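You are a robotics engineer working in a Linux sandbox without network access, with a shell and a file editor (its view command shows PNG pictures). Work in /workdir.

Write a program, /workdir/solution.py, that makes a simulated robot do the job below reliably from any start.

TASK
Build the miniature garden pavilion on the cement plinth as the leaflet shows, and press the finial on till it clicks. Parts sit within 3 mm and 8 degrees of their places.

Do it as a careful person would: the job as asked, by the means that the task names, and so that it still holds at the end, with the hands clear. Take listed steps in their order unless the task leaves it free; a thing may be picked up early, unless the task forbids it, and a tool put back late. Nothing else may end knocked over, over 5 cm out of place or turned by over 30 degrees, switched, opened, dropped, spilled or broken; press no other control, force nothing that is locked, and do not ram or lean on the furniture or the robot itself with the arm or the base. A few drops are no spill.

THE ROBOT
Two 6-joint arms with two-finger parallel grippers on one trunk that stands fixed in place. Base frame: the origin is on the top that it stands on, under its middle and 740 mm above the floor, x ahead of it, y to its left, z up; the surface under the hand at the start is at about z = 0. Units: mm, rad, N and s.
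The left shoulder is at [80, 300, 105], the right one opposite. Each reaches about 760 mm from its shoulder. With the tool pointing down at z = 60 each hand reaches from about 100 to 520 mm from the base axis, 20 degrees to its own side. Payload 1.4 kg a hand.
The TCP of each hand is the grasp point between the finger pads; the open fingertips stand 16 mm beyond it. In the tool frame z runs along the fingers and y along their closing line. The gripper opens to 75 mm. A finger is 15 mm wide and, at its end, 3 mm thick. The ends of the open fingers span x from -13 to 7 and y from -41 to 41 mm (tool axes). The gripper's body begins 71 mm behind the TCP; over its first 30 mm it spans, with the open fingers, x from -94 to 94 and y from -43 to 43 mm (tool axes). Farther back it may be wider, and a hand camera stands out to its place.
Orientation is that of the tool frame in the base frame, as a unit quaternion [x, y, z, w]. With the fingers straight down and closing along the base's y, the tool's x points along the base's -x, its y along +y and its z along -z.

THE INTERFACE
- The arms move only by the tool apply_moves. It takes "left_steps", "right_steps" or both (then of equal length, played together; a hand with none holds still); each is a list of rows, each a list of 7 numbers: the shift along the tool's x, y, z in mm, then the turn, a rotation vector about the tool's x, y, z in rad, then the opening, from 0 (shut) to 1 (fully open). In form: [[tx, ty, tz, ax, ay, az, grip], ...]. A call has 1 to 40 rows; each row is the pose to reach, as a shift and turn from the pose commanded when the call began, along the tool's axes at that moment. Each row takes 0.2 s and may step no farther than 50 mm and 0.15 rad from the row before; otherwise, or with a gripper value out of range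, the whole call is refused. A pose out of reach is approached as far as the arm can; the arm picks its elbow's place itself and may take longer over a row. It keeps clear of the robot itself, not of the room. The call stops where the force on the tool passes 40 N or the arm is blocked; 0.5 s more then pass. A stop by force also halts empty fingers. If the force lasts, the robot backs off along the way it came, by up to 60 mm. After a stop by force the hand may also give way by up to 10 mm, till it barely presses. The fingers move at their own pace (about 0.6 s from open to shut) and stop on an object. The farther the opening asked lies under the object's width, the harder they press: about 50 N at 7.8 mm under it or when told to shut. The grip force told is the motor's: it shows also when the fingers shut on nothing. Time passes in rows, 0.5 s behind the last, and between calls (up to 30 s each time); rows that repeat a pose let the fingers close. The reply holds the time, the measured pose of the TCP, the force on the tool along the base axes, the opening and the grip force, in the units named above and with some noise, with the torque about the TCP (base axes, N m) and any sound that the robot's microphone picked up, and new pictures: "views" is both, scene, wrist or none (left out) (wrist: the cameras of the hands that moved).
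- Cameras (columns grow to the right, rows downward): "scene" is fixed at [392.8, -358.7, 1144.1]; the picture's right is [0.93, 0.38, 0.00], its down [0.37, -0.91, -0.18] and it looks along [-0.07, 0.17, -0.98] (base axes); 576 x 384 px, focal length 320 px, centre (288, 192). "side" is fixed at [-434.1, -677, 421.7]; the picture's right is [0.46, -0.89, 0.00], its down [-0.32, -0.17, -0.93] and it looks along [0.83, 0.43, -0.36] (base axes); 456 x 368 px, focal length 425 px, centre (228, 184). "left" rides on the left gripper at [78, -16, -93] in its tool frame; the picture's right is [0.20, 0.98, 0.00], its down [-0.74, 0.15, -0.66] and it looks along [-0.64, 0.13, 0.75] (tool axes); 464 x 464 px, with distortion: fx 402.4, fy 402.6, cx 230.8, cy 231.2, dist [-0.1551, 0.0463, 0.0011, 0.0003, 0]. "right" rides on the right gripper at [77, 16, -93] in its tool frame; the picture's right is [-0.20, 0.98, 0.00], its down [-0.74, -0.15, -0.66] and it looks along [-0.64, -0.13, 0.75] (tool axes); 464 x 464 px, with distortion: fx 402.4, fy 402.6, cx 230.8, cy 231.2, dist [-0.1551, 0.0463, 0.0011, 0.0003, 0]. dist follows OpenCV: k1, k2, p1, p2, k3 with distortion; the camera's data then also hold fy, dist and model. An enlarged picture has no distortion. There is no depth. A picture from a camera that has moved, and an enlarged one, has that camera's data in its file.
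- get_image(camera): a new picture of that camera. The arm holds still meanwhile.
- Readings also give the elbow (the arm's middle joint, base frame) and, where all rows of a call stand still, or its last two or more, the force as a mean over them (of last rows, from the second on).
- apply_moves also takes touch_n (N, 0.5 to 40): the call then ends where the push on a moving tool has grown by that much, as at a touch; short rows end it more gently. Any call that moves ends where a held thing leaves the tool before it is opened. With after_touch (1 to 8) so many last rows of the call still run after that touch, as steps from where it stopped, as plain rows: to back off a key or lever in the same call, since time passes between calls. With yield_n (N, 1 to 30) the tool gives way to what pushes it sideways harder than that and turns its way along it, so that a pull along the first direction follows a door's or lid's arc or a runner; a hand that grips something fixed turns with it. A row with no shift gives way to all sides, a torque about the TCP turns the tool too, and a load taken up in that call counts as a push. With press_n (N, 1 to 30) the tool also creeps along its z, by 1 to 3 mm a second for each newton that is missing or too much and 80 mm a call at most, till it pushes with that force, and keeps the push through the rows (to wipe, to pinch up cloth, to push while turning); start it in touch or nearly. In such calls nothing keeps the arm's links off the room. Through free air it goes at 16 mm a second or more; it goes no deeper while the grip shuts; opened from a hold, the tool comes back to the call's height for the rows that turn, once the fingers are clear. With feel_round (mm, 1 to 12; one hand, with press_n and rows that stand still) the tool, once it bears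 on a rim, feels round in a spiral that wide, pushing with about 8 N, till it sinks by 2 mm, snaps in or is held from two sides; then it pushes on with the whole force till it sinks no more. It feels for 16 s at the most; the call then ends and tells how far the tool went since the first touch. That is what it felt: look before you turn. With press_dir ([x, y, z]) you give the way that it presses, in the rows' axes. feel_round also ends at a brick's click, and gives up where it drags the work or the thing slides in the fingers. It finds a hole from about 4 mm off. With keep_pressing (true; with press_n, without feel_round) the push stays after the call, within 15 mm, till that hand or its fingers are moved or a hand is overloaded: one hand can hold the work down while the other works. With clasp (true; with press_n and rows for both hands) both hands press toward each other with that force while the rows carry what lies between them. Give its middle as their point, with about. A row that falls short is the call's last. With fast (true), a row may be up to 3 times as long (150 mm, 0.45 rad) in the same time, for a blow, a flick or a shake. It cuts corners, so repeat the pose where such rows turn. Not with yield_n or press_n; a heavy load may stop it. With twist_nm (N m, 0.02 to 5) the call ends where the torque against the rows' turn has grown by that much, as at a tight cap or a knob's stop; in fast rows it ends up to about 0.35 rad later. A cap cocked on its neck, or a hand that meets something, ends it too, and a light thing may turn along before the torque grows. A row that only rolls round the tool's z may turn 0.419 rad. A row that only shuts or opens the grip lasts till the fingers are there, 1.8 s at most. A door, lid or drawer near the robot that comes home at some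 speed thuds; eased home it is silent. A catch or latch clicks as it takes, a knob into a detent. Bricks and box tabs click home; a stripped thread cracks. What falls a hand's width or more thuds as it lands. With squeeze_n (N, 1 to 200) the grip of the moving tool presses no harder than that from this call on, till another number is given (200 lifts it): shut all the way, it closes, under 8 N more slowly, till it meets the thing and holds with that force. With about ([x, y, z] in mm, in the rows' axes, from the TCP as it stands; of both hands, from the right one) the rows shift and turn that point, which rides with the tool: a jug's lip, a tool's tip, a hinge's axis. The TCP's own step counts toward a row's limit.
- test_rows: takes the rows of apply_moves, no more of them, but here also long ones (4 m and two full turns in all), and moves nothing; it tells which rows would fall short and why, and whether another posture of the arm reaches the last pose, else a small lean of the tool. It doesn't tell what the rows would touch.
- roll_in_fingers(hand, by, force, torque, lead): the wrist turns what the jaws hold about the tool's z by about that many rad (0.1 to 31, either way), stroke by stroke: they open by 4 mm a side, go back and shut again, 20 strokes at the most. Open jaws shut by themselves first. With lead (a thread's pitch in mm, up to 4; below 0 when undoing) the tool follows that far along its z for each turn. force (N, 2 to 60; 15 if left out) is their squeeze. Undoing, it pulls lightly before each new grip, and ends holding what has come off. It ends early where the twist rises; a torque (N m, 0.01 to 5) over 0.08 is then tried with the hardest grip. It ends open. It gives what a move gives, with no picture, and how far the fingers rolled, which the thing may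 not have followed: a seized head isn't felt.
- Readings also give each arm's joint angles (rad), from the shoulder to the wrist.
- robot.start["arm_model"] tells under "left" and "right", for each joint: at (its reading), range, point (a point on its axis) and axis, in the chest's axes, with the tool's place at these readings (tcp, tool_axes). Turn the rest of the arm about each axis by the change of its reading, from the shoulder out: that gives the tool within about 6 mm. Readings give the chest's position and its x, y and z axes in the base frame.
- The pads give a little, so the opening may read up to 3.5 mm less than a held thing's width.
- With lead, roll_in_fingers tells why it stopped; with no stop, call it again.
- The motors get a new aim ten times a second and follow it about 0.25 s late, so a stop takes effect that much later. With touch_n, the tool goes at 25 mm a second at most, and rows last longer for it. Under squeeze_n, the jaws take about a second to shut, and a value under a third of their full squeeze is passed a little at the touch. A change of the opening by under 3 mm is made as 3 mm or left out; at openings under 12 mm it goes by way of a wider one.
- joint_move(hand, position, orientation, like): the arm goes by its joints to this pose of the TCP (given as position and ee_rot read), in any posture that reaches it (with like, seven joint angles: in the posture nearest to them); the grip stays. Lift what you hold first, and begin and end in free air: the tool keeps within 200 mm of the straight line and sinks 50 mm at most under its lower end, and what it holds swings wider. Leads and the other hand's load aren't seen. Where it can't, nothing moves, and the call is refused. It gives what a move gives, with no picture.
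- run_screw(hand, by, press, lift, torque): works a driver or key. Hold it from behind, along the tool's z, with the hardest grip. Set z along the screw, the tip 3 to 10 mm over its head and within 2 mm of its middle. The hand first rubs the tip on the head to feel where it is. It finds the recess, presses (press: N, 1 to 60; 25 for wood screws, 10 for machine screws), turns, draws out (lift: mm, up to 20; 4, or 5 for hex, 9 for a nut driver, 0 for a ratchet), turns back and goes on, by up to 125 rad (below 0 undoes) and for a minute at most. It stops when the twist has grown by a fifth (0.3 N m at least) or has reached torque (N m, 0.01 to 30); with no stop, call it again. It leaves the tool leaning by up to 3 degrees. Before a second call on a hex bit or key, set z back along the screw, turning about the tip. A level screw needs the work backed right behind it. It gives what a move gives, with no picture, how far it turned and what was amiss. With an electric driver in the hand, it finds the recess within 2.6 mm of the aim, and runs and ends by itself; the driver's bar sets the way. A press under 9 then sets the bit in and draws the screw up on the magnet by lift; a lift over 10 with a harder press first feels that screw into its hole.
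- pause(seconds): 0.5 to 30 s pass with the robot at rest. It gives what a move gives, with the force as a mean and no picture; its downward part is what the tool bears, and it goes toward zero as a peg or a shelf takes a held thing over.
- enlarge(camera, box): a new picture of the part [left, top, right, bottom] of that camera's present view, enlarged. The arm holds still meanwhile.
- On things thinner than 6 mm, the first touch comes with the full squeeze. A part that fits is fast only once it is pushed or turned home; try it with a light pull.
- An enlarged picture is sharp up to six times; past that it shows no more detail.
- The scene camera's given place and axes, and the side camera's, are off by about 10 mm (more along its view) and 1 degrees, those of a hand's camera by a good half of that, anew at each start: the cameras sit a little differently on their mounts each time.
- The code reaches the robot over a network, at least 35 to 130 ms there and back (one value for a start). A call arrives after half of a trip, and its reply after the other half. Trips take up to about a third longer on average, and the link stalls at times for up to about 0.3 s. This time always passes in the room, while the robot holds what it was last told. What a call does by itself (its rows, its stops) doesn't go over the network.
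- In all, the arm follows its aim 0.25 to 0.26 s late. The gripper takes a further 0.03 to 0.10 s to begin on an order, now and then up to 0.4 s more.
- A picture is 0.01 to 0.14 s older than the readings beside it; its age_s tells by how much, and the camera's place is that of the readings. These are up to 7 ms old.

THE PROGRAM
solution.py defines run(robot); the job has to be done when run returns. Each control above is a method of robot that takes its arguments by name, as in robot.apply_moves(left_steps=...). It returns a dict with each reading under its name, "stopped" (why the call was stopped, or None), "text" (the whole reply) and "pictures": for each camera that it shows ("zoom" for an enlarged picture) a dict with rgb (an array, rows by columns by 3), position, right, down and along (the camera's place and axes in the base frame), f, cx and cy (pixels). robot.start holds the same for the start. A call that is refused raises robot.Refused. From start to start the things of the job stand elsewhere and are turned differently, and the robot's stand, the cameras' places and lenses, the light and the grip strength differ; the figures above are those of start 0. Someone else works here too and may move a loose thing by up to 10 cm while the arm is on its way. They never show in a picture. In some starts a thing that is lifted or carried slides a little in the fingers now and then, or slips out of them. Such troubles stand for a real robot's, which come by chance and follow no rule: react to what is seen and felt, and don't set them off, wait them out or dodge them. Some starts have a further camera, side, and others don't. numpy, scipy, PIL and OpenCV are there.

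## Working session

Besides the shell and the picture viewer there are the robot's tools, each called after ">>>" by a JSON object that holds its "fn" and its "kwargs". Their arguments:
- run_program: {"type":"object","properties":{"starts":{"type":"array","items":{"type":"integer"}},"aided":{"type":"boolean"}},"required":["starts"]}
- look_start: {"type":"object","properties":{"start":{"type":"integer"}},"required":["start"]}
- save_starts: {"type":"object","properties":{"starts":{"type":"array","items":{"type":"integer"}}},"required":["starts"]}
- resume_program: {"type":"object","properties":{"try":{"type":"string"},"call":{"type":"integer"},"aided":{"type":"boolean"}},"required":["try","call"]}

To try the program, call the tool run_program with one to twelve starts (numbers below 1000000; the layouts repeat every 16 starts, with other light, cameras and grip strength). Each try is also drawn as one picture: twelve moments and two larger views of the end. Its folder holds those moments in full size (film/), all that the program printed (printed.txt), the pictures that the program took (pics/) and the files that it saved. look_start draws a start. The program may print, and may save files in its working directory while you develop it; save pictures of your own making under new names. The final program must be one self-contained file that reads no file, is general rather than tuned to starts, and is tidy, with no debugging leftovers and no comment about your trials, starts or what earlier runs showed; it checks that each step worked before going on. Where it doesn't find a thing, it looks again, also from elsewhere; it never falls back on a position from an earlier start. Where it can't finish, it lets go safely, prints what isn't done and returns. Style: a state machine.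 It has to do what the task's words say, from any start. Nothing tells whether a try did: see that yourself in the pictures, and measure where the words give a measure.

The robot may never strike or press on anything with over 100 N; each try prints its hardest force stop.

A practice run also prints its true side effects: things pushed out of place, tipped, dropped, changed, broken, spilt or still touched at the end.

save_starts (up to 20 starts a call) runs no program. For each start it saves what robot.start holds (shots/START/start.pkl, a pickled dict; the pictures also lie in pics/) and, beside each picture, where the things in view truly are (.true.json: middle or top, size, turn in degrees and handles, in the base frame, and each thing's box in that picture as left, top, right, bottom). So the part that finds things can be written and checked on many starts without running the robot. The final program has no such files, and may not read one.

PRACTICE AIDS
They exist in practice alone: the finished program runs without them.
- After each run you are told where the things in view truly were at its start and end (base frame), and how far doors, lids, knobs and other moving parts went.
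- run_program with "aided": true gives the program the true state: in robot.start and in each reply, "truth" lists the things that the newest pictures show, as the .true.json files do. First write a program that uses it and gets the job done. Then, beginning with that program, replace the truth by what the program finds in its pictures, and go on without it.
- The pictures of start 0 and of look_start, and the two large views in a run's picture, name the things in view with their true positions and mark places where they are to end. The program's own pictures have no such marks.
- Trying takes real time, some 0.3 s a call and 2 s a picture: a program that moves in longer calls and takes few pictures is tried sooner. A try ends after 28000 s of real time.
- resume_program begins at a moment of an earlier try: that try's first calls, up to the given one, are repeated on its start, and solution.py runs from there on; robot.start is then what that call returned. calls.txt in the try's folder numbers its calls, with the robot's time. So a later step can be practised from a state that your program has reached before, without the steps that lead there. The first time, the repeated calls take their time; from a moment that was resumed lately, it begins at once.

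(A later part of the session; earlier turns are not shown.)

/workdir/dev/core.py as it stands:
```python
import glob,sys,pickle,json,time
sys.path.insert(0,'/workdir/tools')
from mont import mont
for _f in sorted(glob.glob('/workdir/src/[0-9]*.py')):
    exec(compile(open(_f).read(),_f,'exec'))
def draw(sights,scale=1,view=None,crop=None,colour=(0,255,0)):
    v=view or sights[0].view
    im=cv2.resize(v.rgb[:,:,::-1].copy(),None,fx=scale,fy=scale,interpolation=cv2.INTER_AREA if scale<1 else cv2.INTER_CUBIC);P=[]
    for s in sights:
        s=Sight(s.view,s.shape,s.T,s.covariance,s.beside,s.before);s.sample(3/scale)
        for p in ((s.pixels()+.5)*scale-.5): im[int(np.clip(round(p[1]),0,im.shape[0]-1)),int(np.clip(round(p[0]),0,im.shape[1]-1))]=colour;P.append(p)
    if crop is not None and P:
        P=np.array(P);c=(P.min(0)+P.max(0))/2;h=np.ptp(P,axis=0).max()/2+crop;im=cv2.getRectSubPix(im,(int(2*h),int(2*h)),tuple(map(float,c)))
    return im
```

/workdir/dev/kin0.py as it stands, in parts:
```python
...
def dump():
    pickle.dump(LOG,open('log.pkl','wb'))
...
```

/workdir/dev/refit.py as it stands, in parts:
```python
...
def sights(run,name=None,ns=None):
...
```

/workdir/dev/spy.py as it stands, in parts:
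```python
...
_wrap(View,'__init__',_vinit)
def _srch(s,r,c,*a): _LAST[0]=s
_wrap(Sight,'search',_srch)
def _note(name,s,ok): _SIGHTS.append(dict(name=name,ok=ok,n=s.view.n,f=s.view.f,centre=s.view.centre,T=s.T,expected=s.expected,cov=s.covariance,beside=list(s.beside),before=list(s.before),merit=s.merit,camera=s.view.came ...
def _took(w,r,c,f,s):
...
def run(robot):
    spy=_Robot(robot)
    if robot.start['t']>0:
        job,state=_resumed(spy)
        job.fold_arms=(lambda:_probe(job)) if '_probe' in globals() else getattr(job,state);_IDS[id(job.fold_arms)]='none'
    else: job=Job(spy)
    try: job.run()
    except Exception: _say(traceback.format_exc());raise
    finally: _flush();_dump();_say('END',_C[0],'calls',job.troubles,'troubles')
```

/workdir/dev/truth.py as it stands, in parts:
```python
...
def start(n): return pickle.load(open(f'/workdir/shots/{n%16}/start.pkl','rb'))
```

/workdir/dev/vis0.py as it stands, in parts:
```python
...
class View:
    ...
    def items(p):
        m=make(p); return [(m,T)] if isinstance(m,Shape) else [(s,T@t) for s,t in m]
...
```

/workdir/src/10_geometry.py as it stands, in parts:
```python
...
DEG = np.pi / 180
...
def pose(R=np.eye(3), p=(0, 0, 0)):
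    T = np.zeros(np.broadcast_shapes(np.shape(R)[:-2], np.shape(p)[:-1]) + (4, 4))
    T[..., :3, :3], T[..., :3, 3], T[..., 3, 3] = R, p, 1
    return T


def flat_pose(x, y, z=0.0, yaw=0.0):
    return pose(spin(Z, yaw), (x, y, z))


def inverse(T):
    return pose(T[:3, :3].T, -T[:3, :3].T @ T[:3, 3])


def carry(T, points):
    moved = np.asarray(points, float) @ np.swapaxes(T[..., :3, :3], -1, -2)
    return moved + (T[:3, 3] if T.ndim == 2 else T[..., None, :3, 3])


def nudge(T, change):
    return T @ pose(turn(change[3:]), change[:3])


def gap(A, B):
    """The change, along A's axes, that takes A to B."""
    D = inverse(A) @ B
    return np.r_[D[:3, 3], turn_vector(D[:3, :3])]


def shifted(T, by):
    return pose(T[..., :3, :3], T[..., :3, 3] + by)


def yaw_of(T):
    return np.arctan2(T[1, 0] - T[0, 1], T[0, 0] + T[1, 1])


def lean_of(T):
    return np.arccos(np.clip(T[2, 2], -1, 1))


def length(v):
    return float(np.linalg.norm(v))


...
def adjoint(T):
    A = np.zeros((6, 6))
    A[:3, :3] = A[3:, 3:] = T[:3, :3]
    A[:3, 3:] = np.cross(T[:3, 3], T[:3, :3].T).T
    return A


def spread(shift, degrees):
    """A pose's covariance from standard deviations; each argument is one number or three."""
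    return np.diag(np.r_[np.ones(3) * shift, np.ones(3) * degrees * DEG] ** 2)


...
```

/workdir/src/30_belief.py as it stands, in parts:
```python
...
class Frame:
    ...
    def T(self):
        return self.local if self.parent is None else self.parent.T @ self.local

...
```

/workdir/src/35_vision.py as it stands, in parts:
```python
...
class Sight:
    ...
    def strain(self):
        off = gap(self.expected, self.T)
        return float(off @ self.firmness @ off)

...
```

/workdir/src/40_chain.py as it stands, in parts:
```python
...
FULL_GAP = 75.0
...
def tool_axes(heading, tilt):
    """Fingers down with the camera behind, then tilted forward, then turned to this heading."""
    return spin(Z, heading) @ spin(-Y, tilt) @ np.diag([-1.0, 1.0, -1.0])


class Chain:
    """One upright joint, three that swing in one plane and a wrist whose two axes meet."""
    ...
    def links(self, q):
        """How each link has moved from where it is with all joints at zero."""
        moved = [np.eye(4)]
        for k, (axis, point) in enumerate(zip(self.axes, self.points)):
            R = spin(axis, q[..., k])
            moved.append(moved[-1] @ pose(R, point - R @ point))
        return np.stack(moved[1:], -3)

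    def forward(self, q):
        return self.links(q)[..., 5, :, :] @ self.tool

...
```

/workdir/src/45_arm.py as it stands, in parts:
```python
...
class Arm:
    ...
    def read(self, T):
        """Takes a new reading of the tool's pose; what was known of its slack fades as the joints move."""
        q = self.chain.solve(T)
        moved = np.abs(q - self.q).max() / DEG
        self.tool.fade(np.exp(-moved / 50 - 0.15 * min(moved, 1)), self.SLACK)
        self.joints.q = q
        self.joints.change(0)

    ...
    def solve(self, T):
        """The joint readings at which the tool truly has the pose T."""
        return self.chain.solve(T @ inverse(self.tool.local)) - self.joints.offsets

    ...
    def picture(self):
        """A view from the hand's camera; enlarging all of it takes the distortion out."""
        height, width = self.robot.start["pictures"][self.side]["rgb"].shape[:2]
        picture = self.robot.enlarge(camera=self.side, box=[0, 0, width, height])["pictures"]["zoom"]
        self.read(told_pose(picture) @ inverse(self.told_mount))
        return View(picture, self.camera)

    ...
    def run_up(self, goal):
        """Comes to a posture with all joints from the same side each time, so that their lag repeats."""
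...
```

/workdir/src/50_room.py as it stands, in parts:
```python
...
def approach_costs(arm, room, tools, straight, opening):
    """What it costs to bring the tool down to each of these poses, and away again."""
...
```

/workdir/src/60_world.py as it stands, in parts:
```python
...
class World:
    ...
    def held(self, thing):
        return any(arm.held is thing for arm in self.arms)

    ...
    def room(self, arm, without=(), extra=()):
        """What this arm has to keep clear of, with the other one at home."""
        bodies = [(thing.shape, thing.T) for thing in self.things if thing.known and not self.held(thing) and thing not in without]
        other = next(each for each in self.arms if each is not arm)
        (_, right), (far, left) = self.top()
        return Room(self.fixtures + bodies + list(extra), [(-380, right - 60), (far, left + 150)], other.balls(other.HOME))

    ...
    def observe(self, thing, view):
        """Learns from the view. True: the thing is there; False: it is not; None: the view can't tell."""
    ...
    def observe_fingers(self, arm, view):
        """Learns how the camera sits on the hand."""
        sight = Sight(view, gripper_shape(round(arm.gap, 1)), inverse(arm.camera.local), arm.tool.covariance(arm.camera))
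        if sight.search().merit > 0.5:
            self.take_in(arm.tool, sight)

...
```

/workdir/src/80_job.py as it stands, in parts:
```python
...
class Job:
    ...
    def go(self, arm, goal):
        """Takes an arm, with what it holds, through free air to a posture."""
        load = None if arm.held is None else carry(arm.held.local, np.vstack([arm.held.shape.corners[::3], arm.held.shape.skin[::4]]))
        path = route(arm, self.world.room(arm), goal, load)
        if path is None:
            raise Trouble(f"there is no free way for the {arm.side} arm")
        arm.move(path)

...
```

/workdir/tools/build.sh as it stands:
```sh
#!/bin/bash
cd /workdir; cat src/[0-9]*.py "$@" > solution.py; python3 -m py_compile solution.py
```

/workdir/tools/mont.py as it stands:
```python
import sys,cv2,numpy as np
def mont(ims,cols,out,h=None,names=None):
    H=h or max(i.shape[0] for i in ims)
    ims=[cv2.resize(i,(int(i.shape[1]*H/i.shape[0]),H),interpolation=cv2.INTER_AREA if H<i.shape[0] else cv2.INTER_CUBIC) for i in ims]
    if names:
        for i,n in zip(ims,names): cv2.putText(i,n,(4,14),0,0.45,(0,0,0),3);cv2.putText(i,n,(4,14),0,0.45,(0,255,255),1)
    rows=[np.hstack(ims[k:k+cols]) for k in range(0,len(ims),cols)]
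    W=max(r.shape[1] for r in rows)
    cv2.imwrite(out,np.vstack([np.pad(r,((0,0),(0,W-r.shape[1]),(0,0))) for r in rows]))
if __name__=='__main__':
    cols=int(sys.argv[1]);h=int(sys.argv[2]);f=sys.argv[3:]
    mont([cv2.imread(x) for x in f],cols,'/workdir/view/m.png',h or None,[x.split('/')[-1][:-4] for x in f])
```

```bash
cd /workdir && python3 - <<'E'
s=open('dev/spy.py').read()
s=s.replace("merit=s.merit,camera=s.view.camera.T))","merit=s.merit,camera=s.view.camera.T,info=s.information,pull=s.pull,arm=getattr(s.view,'arm',None)))")
s=s.replace("def _srch(","def _pic(a,v,c): v.arm=dict(side=a.side,q=a.q,aim=a.aim,held=a.held and a.held.kind.name,mount=a.told_mount,F=a.reply[a.side+'_contact_force'],gap=a.gap)\n_wrap(Arm,'picture',_pic)\ndef _srch(")
s=s.replace("    else: job=Job(spy)\n","    else: job=Job(spy);pickle.dump({k:v for k,v in robot.start.items() if k!='pictures'},open('start.pkl','wb'))\n")
open('dev/spy.py','w').write(s)
E
cat > dev/p21.py <<'E'
def _pick(s):
    world=s.world;arm=s.errand.arm;random=np.random.default_rng(1)
    marks=[t for t in world.things[1:5] if length((t.middle-arm.chain.base)[:2])<620]
    for k in range(48):
        mark=marks[k//4%len(marks)];point=mark.middle+random.normal(size=3)*[25,25,0];mount=arm.camera.local;room=world.room(arm)
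        bearing = np.arctan2(*(point - arm.chain.base)[1::-1])
        R = tool_axes(bearing + random.uniform(-110, 110, 100) * DEG, random.uniform(-35, 60, 100) * DEG)
        tools = pose(R, point - R @ mount[:3, 3] - R @ mount[:3, 2] * random.uniform(170, 300, (100, 1)))
        ok=np.isfinite(approach_costs(arm, room, shifted(tools, -Z * 15), 0, FULL_GAP) + arm.chain.strain(arm.solve(tools)))
        if not ok.any(): continue
        q=arm.solve(tools[ok][0])
        try: s.go(arm,q)
        except Trouble: continue
        for j in range(2):
            view=arm.picture()
            if k%8==0 and j==0: world.observe_fingers(arm,view)
            for t in [mark]+[t for t in marks if t is not mark]: world.observe(t,view)
            if j==0: arm.run_up(q)
    return s.finish
_pick.__name__='pick';Job.pick=_pick
E
tools/build.sh dev/spy.py dev/p21.py; grep -A3 "v27\|v29 \|v31 \|v33 \|v35 " runs/021_start29/dev.txt | grep runup; python3 tools/mont.py 3 500 runs/021_start29/v0{33,38,39,52}.jpg runs/021_start17/v021.jpg
```

```text
  55      runup (0.06 0.21 -0.35 0.43 -0.30 0.03) (-0.7 0.8 -0.3)
  59      runup (-0.05 0.12 -0.14 0.18 -0.04 -0.22) (0.2 0.1 -0.1)
  62      runup (0.08 -0.10 0.22 -0.12 0.03 0.01) (-0.5 -0.4 -0.4)
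  66      runup (-0.03 -0.13 0.15 -0.20 -0.01 -0.02) (0.1 -0.1 0.1)
  69      runup (-0.11 -0.02 -0.04 0.03 -0.13 -0.01) (0.2 -0.1 -0.0)
```

>>> {"fn": "run_program", "kwargs": {"starts": [29,18]}}

```text
start 29: the program ran to its end; ended at 463 s after 275 calls; force stops 0; side effects: none; picture: runs/022_start29/film.png
truly, at the start (base frame, mm): cement plinth middle [353.0, -99.0, 15.0], turned -101.0 degrees; step block middle [202.0, -372.0, 10.0], turned 133.0 degrees; miniature table middle [200.0, -219.0, 19.0], turned 52.0 degrees; drum stool middle [537.0, -457.0, 13.0], turned -172.0 degrees; drum stool middle [188.0, -454.0, 13.0], turned -177.0 degrees; grooved post middle [174.0, 230.0, 56.0], turned -76.0 degrees; grooved post middle [188.0, 171.0, 56.0], turned -76.0 degrees; grooved post middle [202.0, 113.0, 56.0], turned -76.0 degrees; grooved post middle [216.0, 55.0, 56.0], turned -76.0 degrees; low railing middle [231.0, 207.0, 22.0], turned -76.0 degrees; low railing middle [257.0, 101.0, 22.0], turned -76.0 degrees; lattice screen middle [284.0, 164.0, 41.0], turned -76.0 degrees; beam frame middle [443.0, 134.0, 6.0], turned -59.0 degrees; large roof middle [414.0, -315.0, 32.0], turned -88.0 degrees; small roof middle [295.0, -464.0, 25.0], turned -80.0 degrees; finial middle [541.0, -253.0, 7.0], turned -136.0 degrees
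truly, at the end (base frame, mm): cement plinth middle [353.0, -99.0, 15.0], turned -101.0 degrees; step block middle [202.0, -372.0, 10.0], turned 133.0 degrees; miniature table middle [200.0, -219.0, 19.0], turned 52.0 degrees; drum stool middle [537.0, -457.0, 13.0], turned -172.0 degrees; drum stool middle [188.0, -454.0, 13.0], turned -177.0 degrees; grooved post middle [174.0, 230.0, 56.0], turned -76.0 degrees; grooved post middle [188.0, 171.0, 56.0], turned -76.0 degrees; grooved post middle [202.0, 113.0, 56.0], turned -76.0 degrees; grooved post middle [216.0, 55.0, 56.0], turned -76.0 degrees; low railing middle [231.0, 207.0, 22.0], turned -76.0 degrees; low railing middle [257.0, 101.0, 22.0], turned -76.0 degrees; lattice screen middle [284.0, 164.0, 41.0], turned -76.0 degrees; beam frame middle [443.0, 134.0, 6.0], turned -59.0 degrees; large roof middle [414.0, -315.0, 32.0], turned -88.0 degrees; small roof middle [295.0, -464.0, 25.0], turned -80.0 degrees; finial middle [541.0, -253.0, 7.0], turned -136.0 degrees

start 18: the program ran to its end; ended at 80 s after 82 calls; force stops 0; side effects: none; picture: runs/022_start18/film.png
truly, at the start (base frame, mm): cement plinth middle [370.0, -185.0, 15.0], turned -95.0 degrees; step block middle [106.0, -116.0, 10.0], turned -173.0 degrees; miniature table middle [214.0, -366.0, 19.0], turned -117.0 degrees; drum stool middle [218.0, -241.0, 13.0], turned 117.0 degrees; drum stool middle [476.0, -627.0, 13.0], turned -148.0 degrees; grooved post middle [259.0, 132.0, 56.0], turned -92.0 degrees; grooved post middle [257.0, 72.0, 56.0], turned -92.0 degrees; grooved post middle [256.0, 12.0, 56.0], turned -92.0 degrees; grooved post middle [254.0, -48.0, 56.0], turned -92.0 degrees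; low railing middle [308.0, 96.0, 22.0], turned -92.0 degrees; low railing middle [305.0, -14.0, 22.0], turned -92.0 degrees; lattice screen middle [348.0, 40.0, 41.0], turned -92.0 degrees; beam frame middle [456.0, 96.0, 6.0], turned 168.0 degrees; large roof middle [592.0, -422.0, 32.0], turned 15.0 degrees; small roof middle [321.0, -388.0, 25.0], turned -162.0 degrees; finial middle [90.0, -554.0, 7.0], turned 118.0 degrees
truly, at the end (base frame, mm): cement plinth middle [370.0, -185.0, 15.0], turned -95.0 degrees; step block middle [106.0, -116.0, 10.0], turned -173.0 degrees; miniature table middle [214.0, -366.0, 19.0], turned -117.0 degrees; drum stool middle [218.0, -241.0, 13.0], turned 117.0 degrees; drum stool middle [476.0, -627.0, 13.0], turned -148.0 degrees; grooved post middle [259.0, 132.0, 56.0], turned -92.0 degrees; grooved post middle [257.0, 72.0, 56.0], turned -92.0 degrees; grooved post middle [256.0, 12.0, 56.0], turned -92.0 degrees; grooved post middle [254.0, -48.0, 56.0], turned -92.0 degrees; low railing middle [308.0, 96.0, 22.0], turned -92.0 degrees; low railing middle [305.0, -14.0, 22.0], turned -92.0 degrees; lattice screen middle [348.0, 40.0, 41.0], turned -92.0 degrees; beam frame middle [456.0, 96.0, 6.0], turned 168.0 degrees; large roof middle [592.0, -422.0, 32.0], turned 15.0 degrees; small roof middle [321.0, -388.0, 25.0], turned -162.0 degrees; finial middle [90.0, -554.0, 7.0], turned 118.0 degrees
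calibrate: there is no free way for the right arm
finish: there is no free way for the right arm
```

View /workdir/view/m.png

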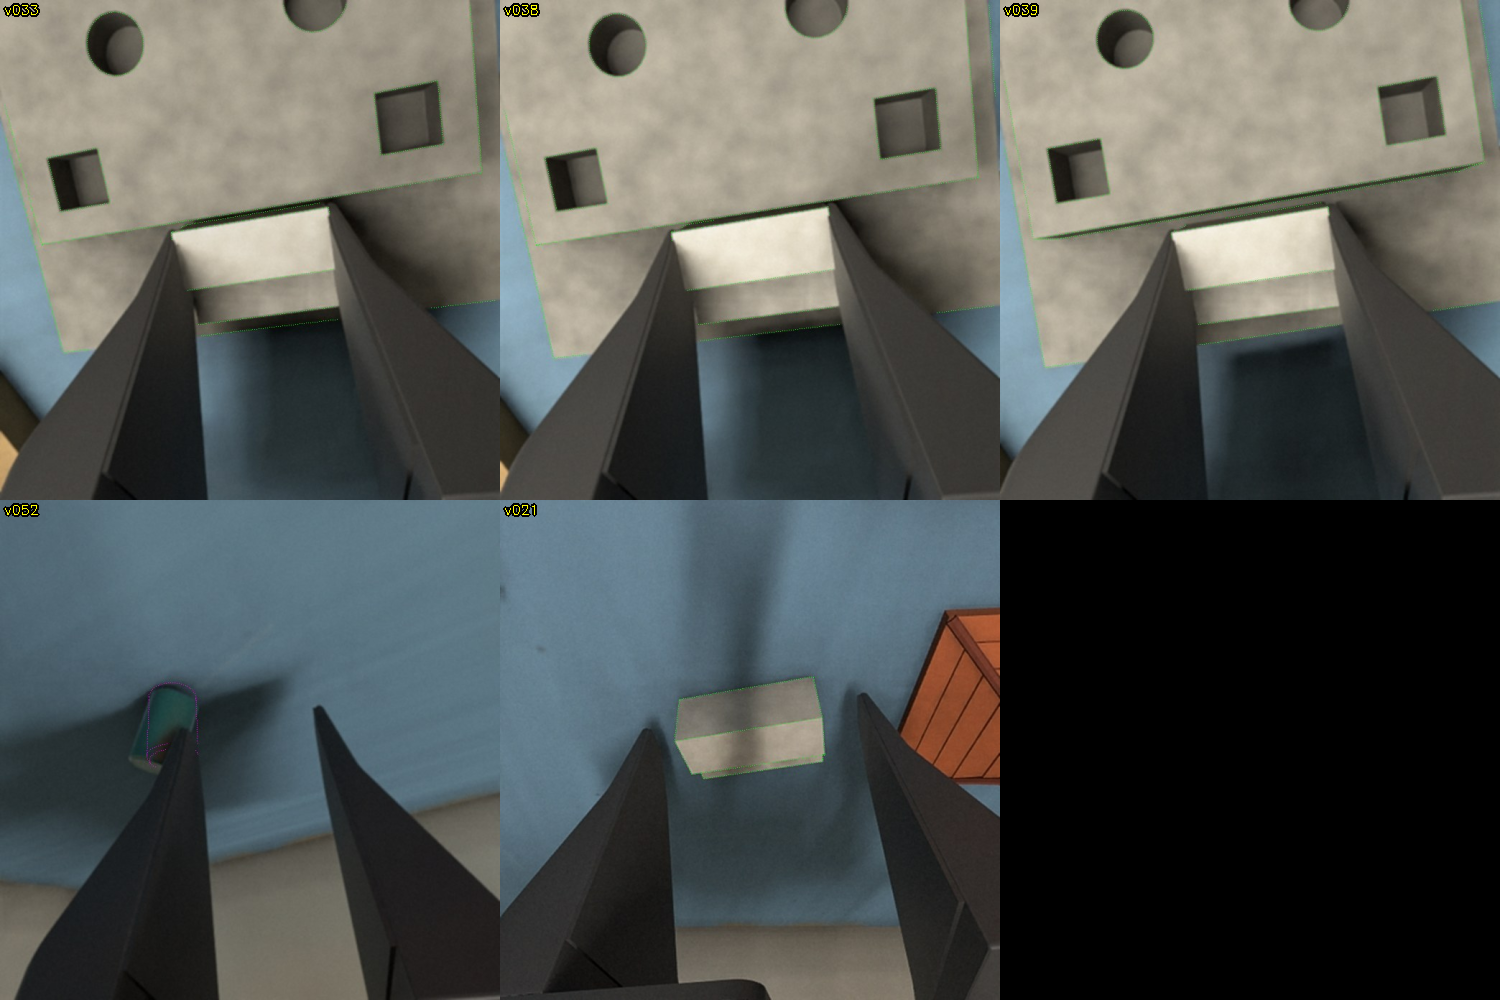

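```bash
cd /workdir/dev && cat > a5.py <<'E'
from core import *
from scipy.optimize import least_squares
run=sys.argv[1];D=pickle.load(open(f'/workdir/runs/{run}/sights.pkl','rb'));st=pickle.load(open(f'/workdir/runs/{run}/start.pkl','rb'))
side=sys.argv[2] if len(sys.argv)>2 else 'right'
ch=Chain(st,side)
names=['plinth','large roof','parts holder','beam frame']
S=[d for d in D if d['ok'] and d['arm'] and d['arm']['side']==side and d['name'] in names and d['merit']>.6 and not d['arm']['held']]
Fi=[d for d in D if d['ok'] and d['name']=='fingers' and d['arm']['side']==side]
names=[n for n in names if any(d['name']==n for d in S)]
M0=S[0]['arm']['mount'];print(len(S),'sights');print('finger mounts',[np.round(gap(M0,inverse(d['T']))/[1,1,1,DEG,DEG,DEG],1).tolist() for d in Fi[::4]])
T0={n:[d['camera']@d['T'] for d in S if d['name']==n][-1] for n in names}
for d in S:
    C=np.linalg.inv(d['info']+np.linalg.inv(spread(30,10)));d['m']=nudge(d['T'],C@d['pull']);d['C']=C+spread(.15,.05)
def grav(q):
    L=ch.links(q);T=L[5]@ch.tool;P=ch.points
    masses=[(1,(P[1]+P[2])/2,1.3),(2,(P[2]+P[3])/2,1.1),(3,P[4],.45),(4,P[5],.4),(5,carry(ch.tool,[0,0,-90]),.7)]
    out=np.zeros(6)
    for j in range(6):
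        a=L[j,:3,:3]@ch.axes[j];p=carry(L[j],P[j])
        out[j]=sum(np.cross(carry(L[k],c)-p,[0,0,-9.81*m/1000])@a for k,c,m in masses if k>=j)
    return out
for d in S: d['g']=grav(d['arm']['q']);d['s']=np.clip((d['arm']['aim']-d['arm']['q'])/Arm.FRICTION,-1,1)
print('grav range',np.ptp([d['g'] for d in S],axis=0).round(2))
feats={'off':lambda d:np.ones(6),'grav':lambda d:d['g'],'gsign':lambda d:np.tanh(d['g']/.15),'lag':lambda d:d['s'],'gain':lambda d:d['arm']['q'],'sin':lambda d:np.sin(d['arm']['q']),'cos':lambda d:np.cos(d['arm']['q']),'sin2':lambda d:np.sin(2*d['arm']['q']),'cos2':lambda d:np.cos(2*d['arm']['q'])}
def fit(use,slack=(.7,.15),base=False,links=False):
    F=np.array([[feats[u](d) for u in use] for d in S]);Q=np.array([d['arm']['q'] for d in S]);n=6*len(use)
    W=[]
    for d in S:
        A=adjoint(inverse(M0@d['m']));W.append(np.linalg.inv(np.linalg.cholesky(d['C']+A@spread(*slack)@A.T)))
    def cams(x):
        q=Q+(F*x[:n].reshape(-1,6)*DEG).sum(1);T=ch.forward(q)
        if links:
            L=ch.links(q);T=shifted(T,np.einsum('nkij,kj->ni',L[:,:3,:3,:3],x[-9:].reshape(3,3)))
        return T@nudge(M0,x[n:n+6]*[1,1,1,DEG,DEG,DEG])
    def objs(x): return {k:flat_pose(*(T0[k][:2,3]+x[n+6+6*i:][:2]),0,yaw_of(T0[k])+x[n+8+6*i]*DEG)@nudge(np.eye(4),np.r_[0,0,x[n+9+6*i],x[n+10+6*i:][:2]*DEG,0]) for i,k in enumerate(names)}
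    def res(x):
        C=cams(x);O=objs(x)
        r=[w@gap(d['m'],inverse(c)@O[d['name']]) for d,w,c in zip(S,W,C)]
        return np.concatenate(r+[x[:n]/3,x[n:n+6]/8,x[n+6:n+6+6*len(names)].reshape(-1,6)[:,3:].ravel()/(3 if base else .1),x[n+6+6*len(names):]/3])
    r=least_squares(res,np.zeros(n+6+6*len(names)+9*links),loss='soft_l1',f_scale=2,max_nfev=8);x=r.x
    C=cams(x);O=objs(x);E=np.array([gap(c@inverse(M0),O[d['name']]@inverse(d['m'])@inverse(M0)) for d,c in zip(S,C) if d['name']=='plinth' and d['merit']>.7 and np.trace(d['C'][:3,:3])<.5])
    print(use,'base'*base,'links'*links,'cost',round(r.cost),'rms',(E.std(0)/[1,1,1,DEG,DEG,DEG]).round(2),len(E),'mount',x[n:n+6].round(1))
    for u,v in zip(use,x[:n].reshape(-1,6)): print('    ',u,v.round(2))
    if links: print('    ',x[-9:].round(1))
    print('    ',{k:np.r_[T[:3,3],lean_of(T)/DEG].round(1).tolist() for k,T in O.items()})
if __name__=='__main__':
    fit(['off']);fit(['off'],base=True,links=True);fit(['off','grav']);fit(['off','lag']);fit(['off','gsign']);fit(['off','gain']);fit(['off','grav','lag','gsign']);fit(['off','grav','lag','gsign','sin','cos'],links=True)
E
time python3 a5.py 022_start29
```

```text
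222 sights
finger mounts [[-1.3, -7.1, 12.9, 0.5, 0.5, -0.1], [-1.6, -6.9, 12.9, 0.6, 0.6, -0.1], [-1.6, -7.0, 13.0, 0.6, 0.6, -0.2], [-1.6, -7.0, 12.8, 0.5, 0.6, -0.2]]
grav range [ 0.   10.74  1.29  1.03  0.94  0.03]
['off']   cost 785 rms [1.76 0.72 0.92 0.19 0.22 0.22] 15 mount [-0.8 -0.8  6.5  0.5 -0.   0.5]
     off [ 0.87  0.74  0.97  1.41  0.96 -1.91]
     {'plinth': [354.3, -101.8, 0.1, 0.9], 'large roof': [403.3, -316.3, -0.3, 1.0], 'parts holder': [222.6, 154.3, 0.6, 0.8], 'beam frame': [428.1, 137.1, -0.1, 0.9]}
['off'] base links cost 663 rms [1.91 0.68 0.97 0.19 0.21 0.22] 15 mount [-0.8 -0.3  6.2  0.5  0.   0.6]
     off [ 0.7   0.82  0.87  1.33  0.97 -2.  ]
     [-0.4  0.4 -0.5 -0.   0.4 -0.5  0.1  0.4 -0.7]
     {'plinth': [354.0, -101.9, -0.0, 0.9], 'large roof': [403.2, -316.2, -0.9, 1.0], 'parts holder': [222.5, 154.0, 1.6, 1.1], 'beam frame': [428.0, 136.8, -0.2, 1.0]}
['off', 'grav']   cost 625 rms [0.73 0.53 0.69 0.16 0.18 0.21] 15 mount [-0.9 -4.1  9.9  0.5  0.   0.5]
     off [ 0.81 -0.06  0.27  2.16  0.94 -2.03]
     grav [-0.    0.05  0.04  0.46  0.31  0.04]
     {'plinth': [353.8, -102.5, 0.1, 0.8], 'large roof': [402.5, -316.6, -0.4, 0.9], 'parts holder': [221.9, 153.6, 0.7, 0.8], 'beam frame': [427.5, 136.3, -0.1, 0.9]}
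['off', 'lag']   cost 698 rms [1.66 0.67 0.73 0.2  0.2  0.09] 15 mount [-0.8  0.2  5.5  0.5  0.   0.5]
     off [ 1.    0.86  1.14  1.15  0.97 -1.88]
     lag [-0.24 -0.07 -0.07 -0.07 -0.03 -0.06]
     {'plinth': [354.3, -101.6, 0.1, 0.9], 'large roof': [403.7, -315.7, -0.2, 1.1], 'parts holder': [223.0, 154.4, 0.4, 0.7], 'beam frame': [428.3, 136.9, -0.1, 0.9]}
['off', 'gsign']   cost 803 rms [1.88 0.71 0.95 0.17 0.21 0.22] 15 mount [-0.8 -0.4  6.2  0.5 -0.   0.5]
     off [ 0.87  0.37  0.53  1.31  0.96 -1.91]
     gsign [-0.    0.37  0.53  0.05  0.   -0.  ]
     {'plinth': [354.3, -101.8, 0.1, 0.9], 'large roof': [403.4, -316.2, -0.3, 1.0], 'parts holder': [222.7, 154.3, 0.5, 0.7], 'beam frame': [428.1, 137.1, -0.1, 0.9]}
['off', 'gain']   cost 896 rms [1.67 0.75 1.   0.21 0.41 0.2 ] 15 mount [-0.7  0.9  3.8  0.4  0.   0.4]
     off [ 1.17  0.98  1.52 -0.04 -0.13 -1.79]
     gain [-0.34 -0.08 -0.04  0.59  0.75 -0.02]
     {'plinth': [354.4, -101.4, 0.1, 0.8], 'large roof': [404.0, -315.3, -0.2, 0.9], 'parts holder': [223.5, 154.0, 0.4, 0.7], 'beam frame': [428.3, 137.3, -0.0, 0.9]}
['off', 'grav', 'lag', 'gsign']   cost 486 rms [0.3  0.41 0.47 0.18 0.14 0.08] 15 mount [-0.9 -4.1  9.8  0.5  0.   0.5]
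     off [ 0.9   0.14  0.05  2.27  0.91 -1.95]
     grav [-0.    0.03  0.03 -0.03  0.35  0.04]
     lag [-0.23 -0.06 -0.06 -0.09 -0.09 -0.05]
     gsign [-0.    0.14  0.05  0.13 -0.02  0.29]
     {'plinth': [353.8, -102.1, 0.1, 0.9], 'large roof': [402.6, -315.9, -0.4, 1.0], 'parts holder': [222.2, 153.9, 0.9, 0.9], 'beam frame': [427.7, 136.1, -0.1, 1.0]}
['off', 'grav', 'lag', 'gsign', 'sin', 'cos']  links cost 621 rms [1.11 0.34 0.6  0.21 0.31 0.13] 15 mount [-0.8  0.4  4.8  0.8  0.   0.5]
     off [ 1.2   0.2   0.4   0.65  0.44 -1.98]
     grav [0.   0.08 0.06 0.19 0.33 0.01]
     lag [-0.23 -0.05 -0.06 -0.11 -0.09 -0.05]
     gsign [0.   0.2  0.4  0.12 0.17 0.05]
     sin [-0.28 -0.52 -0.06  0.62  0.65 -0.08]
     cos [-0.18 -0.02 -0.24 -0.98 -0.95  0.02]
     [-0.4  0.3 -0.3 -0.   0.3 -0.6  0.   0.3 -0.4]
     {'plinth': [354.4, -101.5, 0.0, 0.7], 'large roof': [403.9, -315.1, -0.3, 0.9], 'parts holder': [223.1, 154.2, 0.4, 0.7], 'beam frame': [428.3, 136.7, -0.0, 0.9]}
real	0m51.666s
user	0m56.891s
sys	0m0.102s
```

```bash
cd /workdir; ls; ls src dev tools runs; wc -l src/*.py
```

```text
__pycache__
dev
old
pics
resume.txt
runs
shots
solution.py
src
start0
tools
view
dev:
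a4.py
a5.py
a_arm.py
a_arm2.py
a_arm3.py
arm13.pkl
colours.pkl
core.py
fing.pkl
kin0.py
leaf.py
m2.py
m3.py
m4.py
m5.py
m6.py
m7.py
m_plinth.py
meas.py
mock.py
mosaics.pkl
p1.py
p11.py
p12.py
p2.py
p20.py
p21.py
pa.py
plinthviews.pkl
r_step.py
r_stool.py
rackcams.pkl
refit.py
spy.py
sv.py
t_chain.py
t_col.py
t_drag.py
t_find.py
t_find2.py
t_find3.py
t_home.py
t_plan.py
t_route.py
truth.py
vis0.py

runs:
002_start1
003_start1
004_start1
005_start1
006_start13
007_start13
008_start13
009_start13
010_start13
011_start13
012_start0
013_start17
013_start18
013_start19
013_start20
013_start21
013_start22
013_start23
013_start24
014_start25
014_start26
014_start27
014_start28
014_start29
014_start30
014_start31
015_start13
016_start13
017_start13
018_start17
018_start29
019_start29
020_start29
021_start17
021_start29
022_start18
022_start29

src:
10_geometry.py
20_shape.py
25_parts.py
30_belief.py
35_vision.py
40_chain.py
45_arm.py
50_room.py
60_world.py
70_plan.py
80_job.py

tools:
build.sh
crop.py
log.sh
mont.py
remosaic.py
sheet.py
  104 src/10_geometry.py
  123 src/20_shape.py
  166 src/25_parts.py
   91 src/30_belief.py
  232 src/35_vision.py
  128 src/40_chain.py
  149 src/45_arm.py
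  144 src/50_room.py
  218 src/60_world.py
   87 src/70_plan.py
  368 src/80_job.py
 1810 total
```

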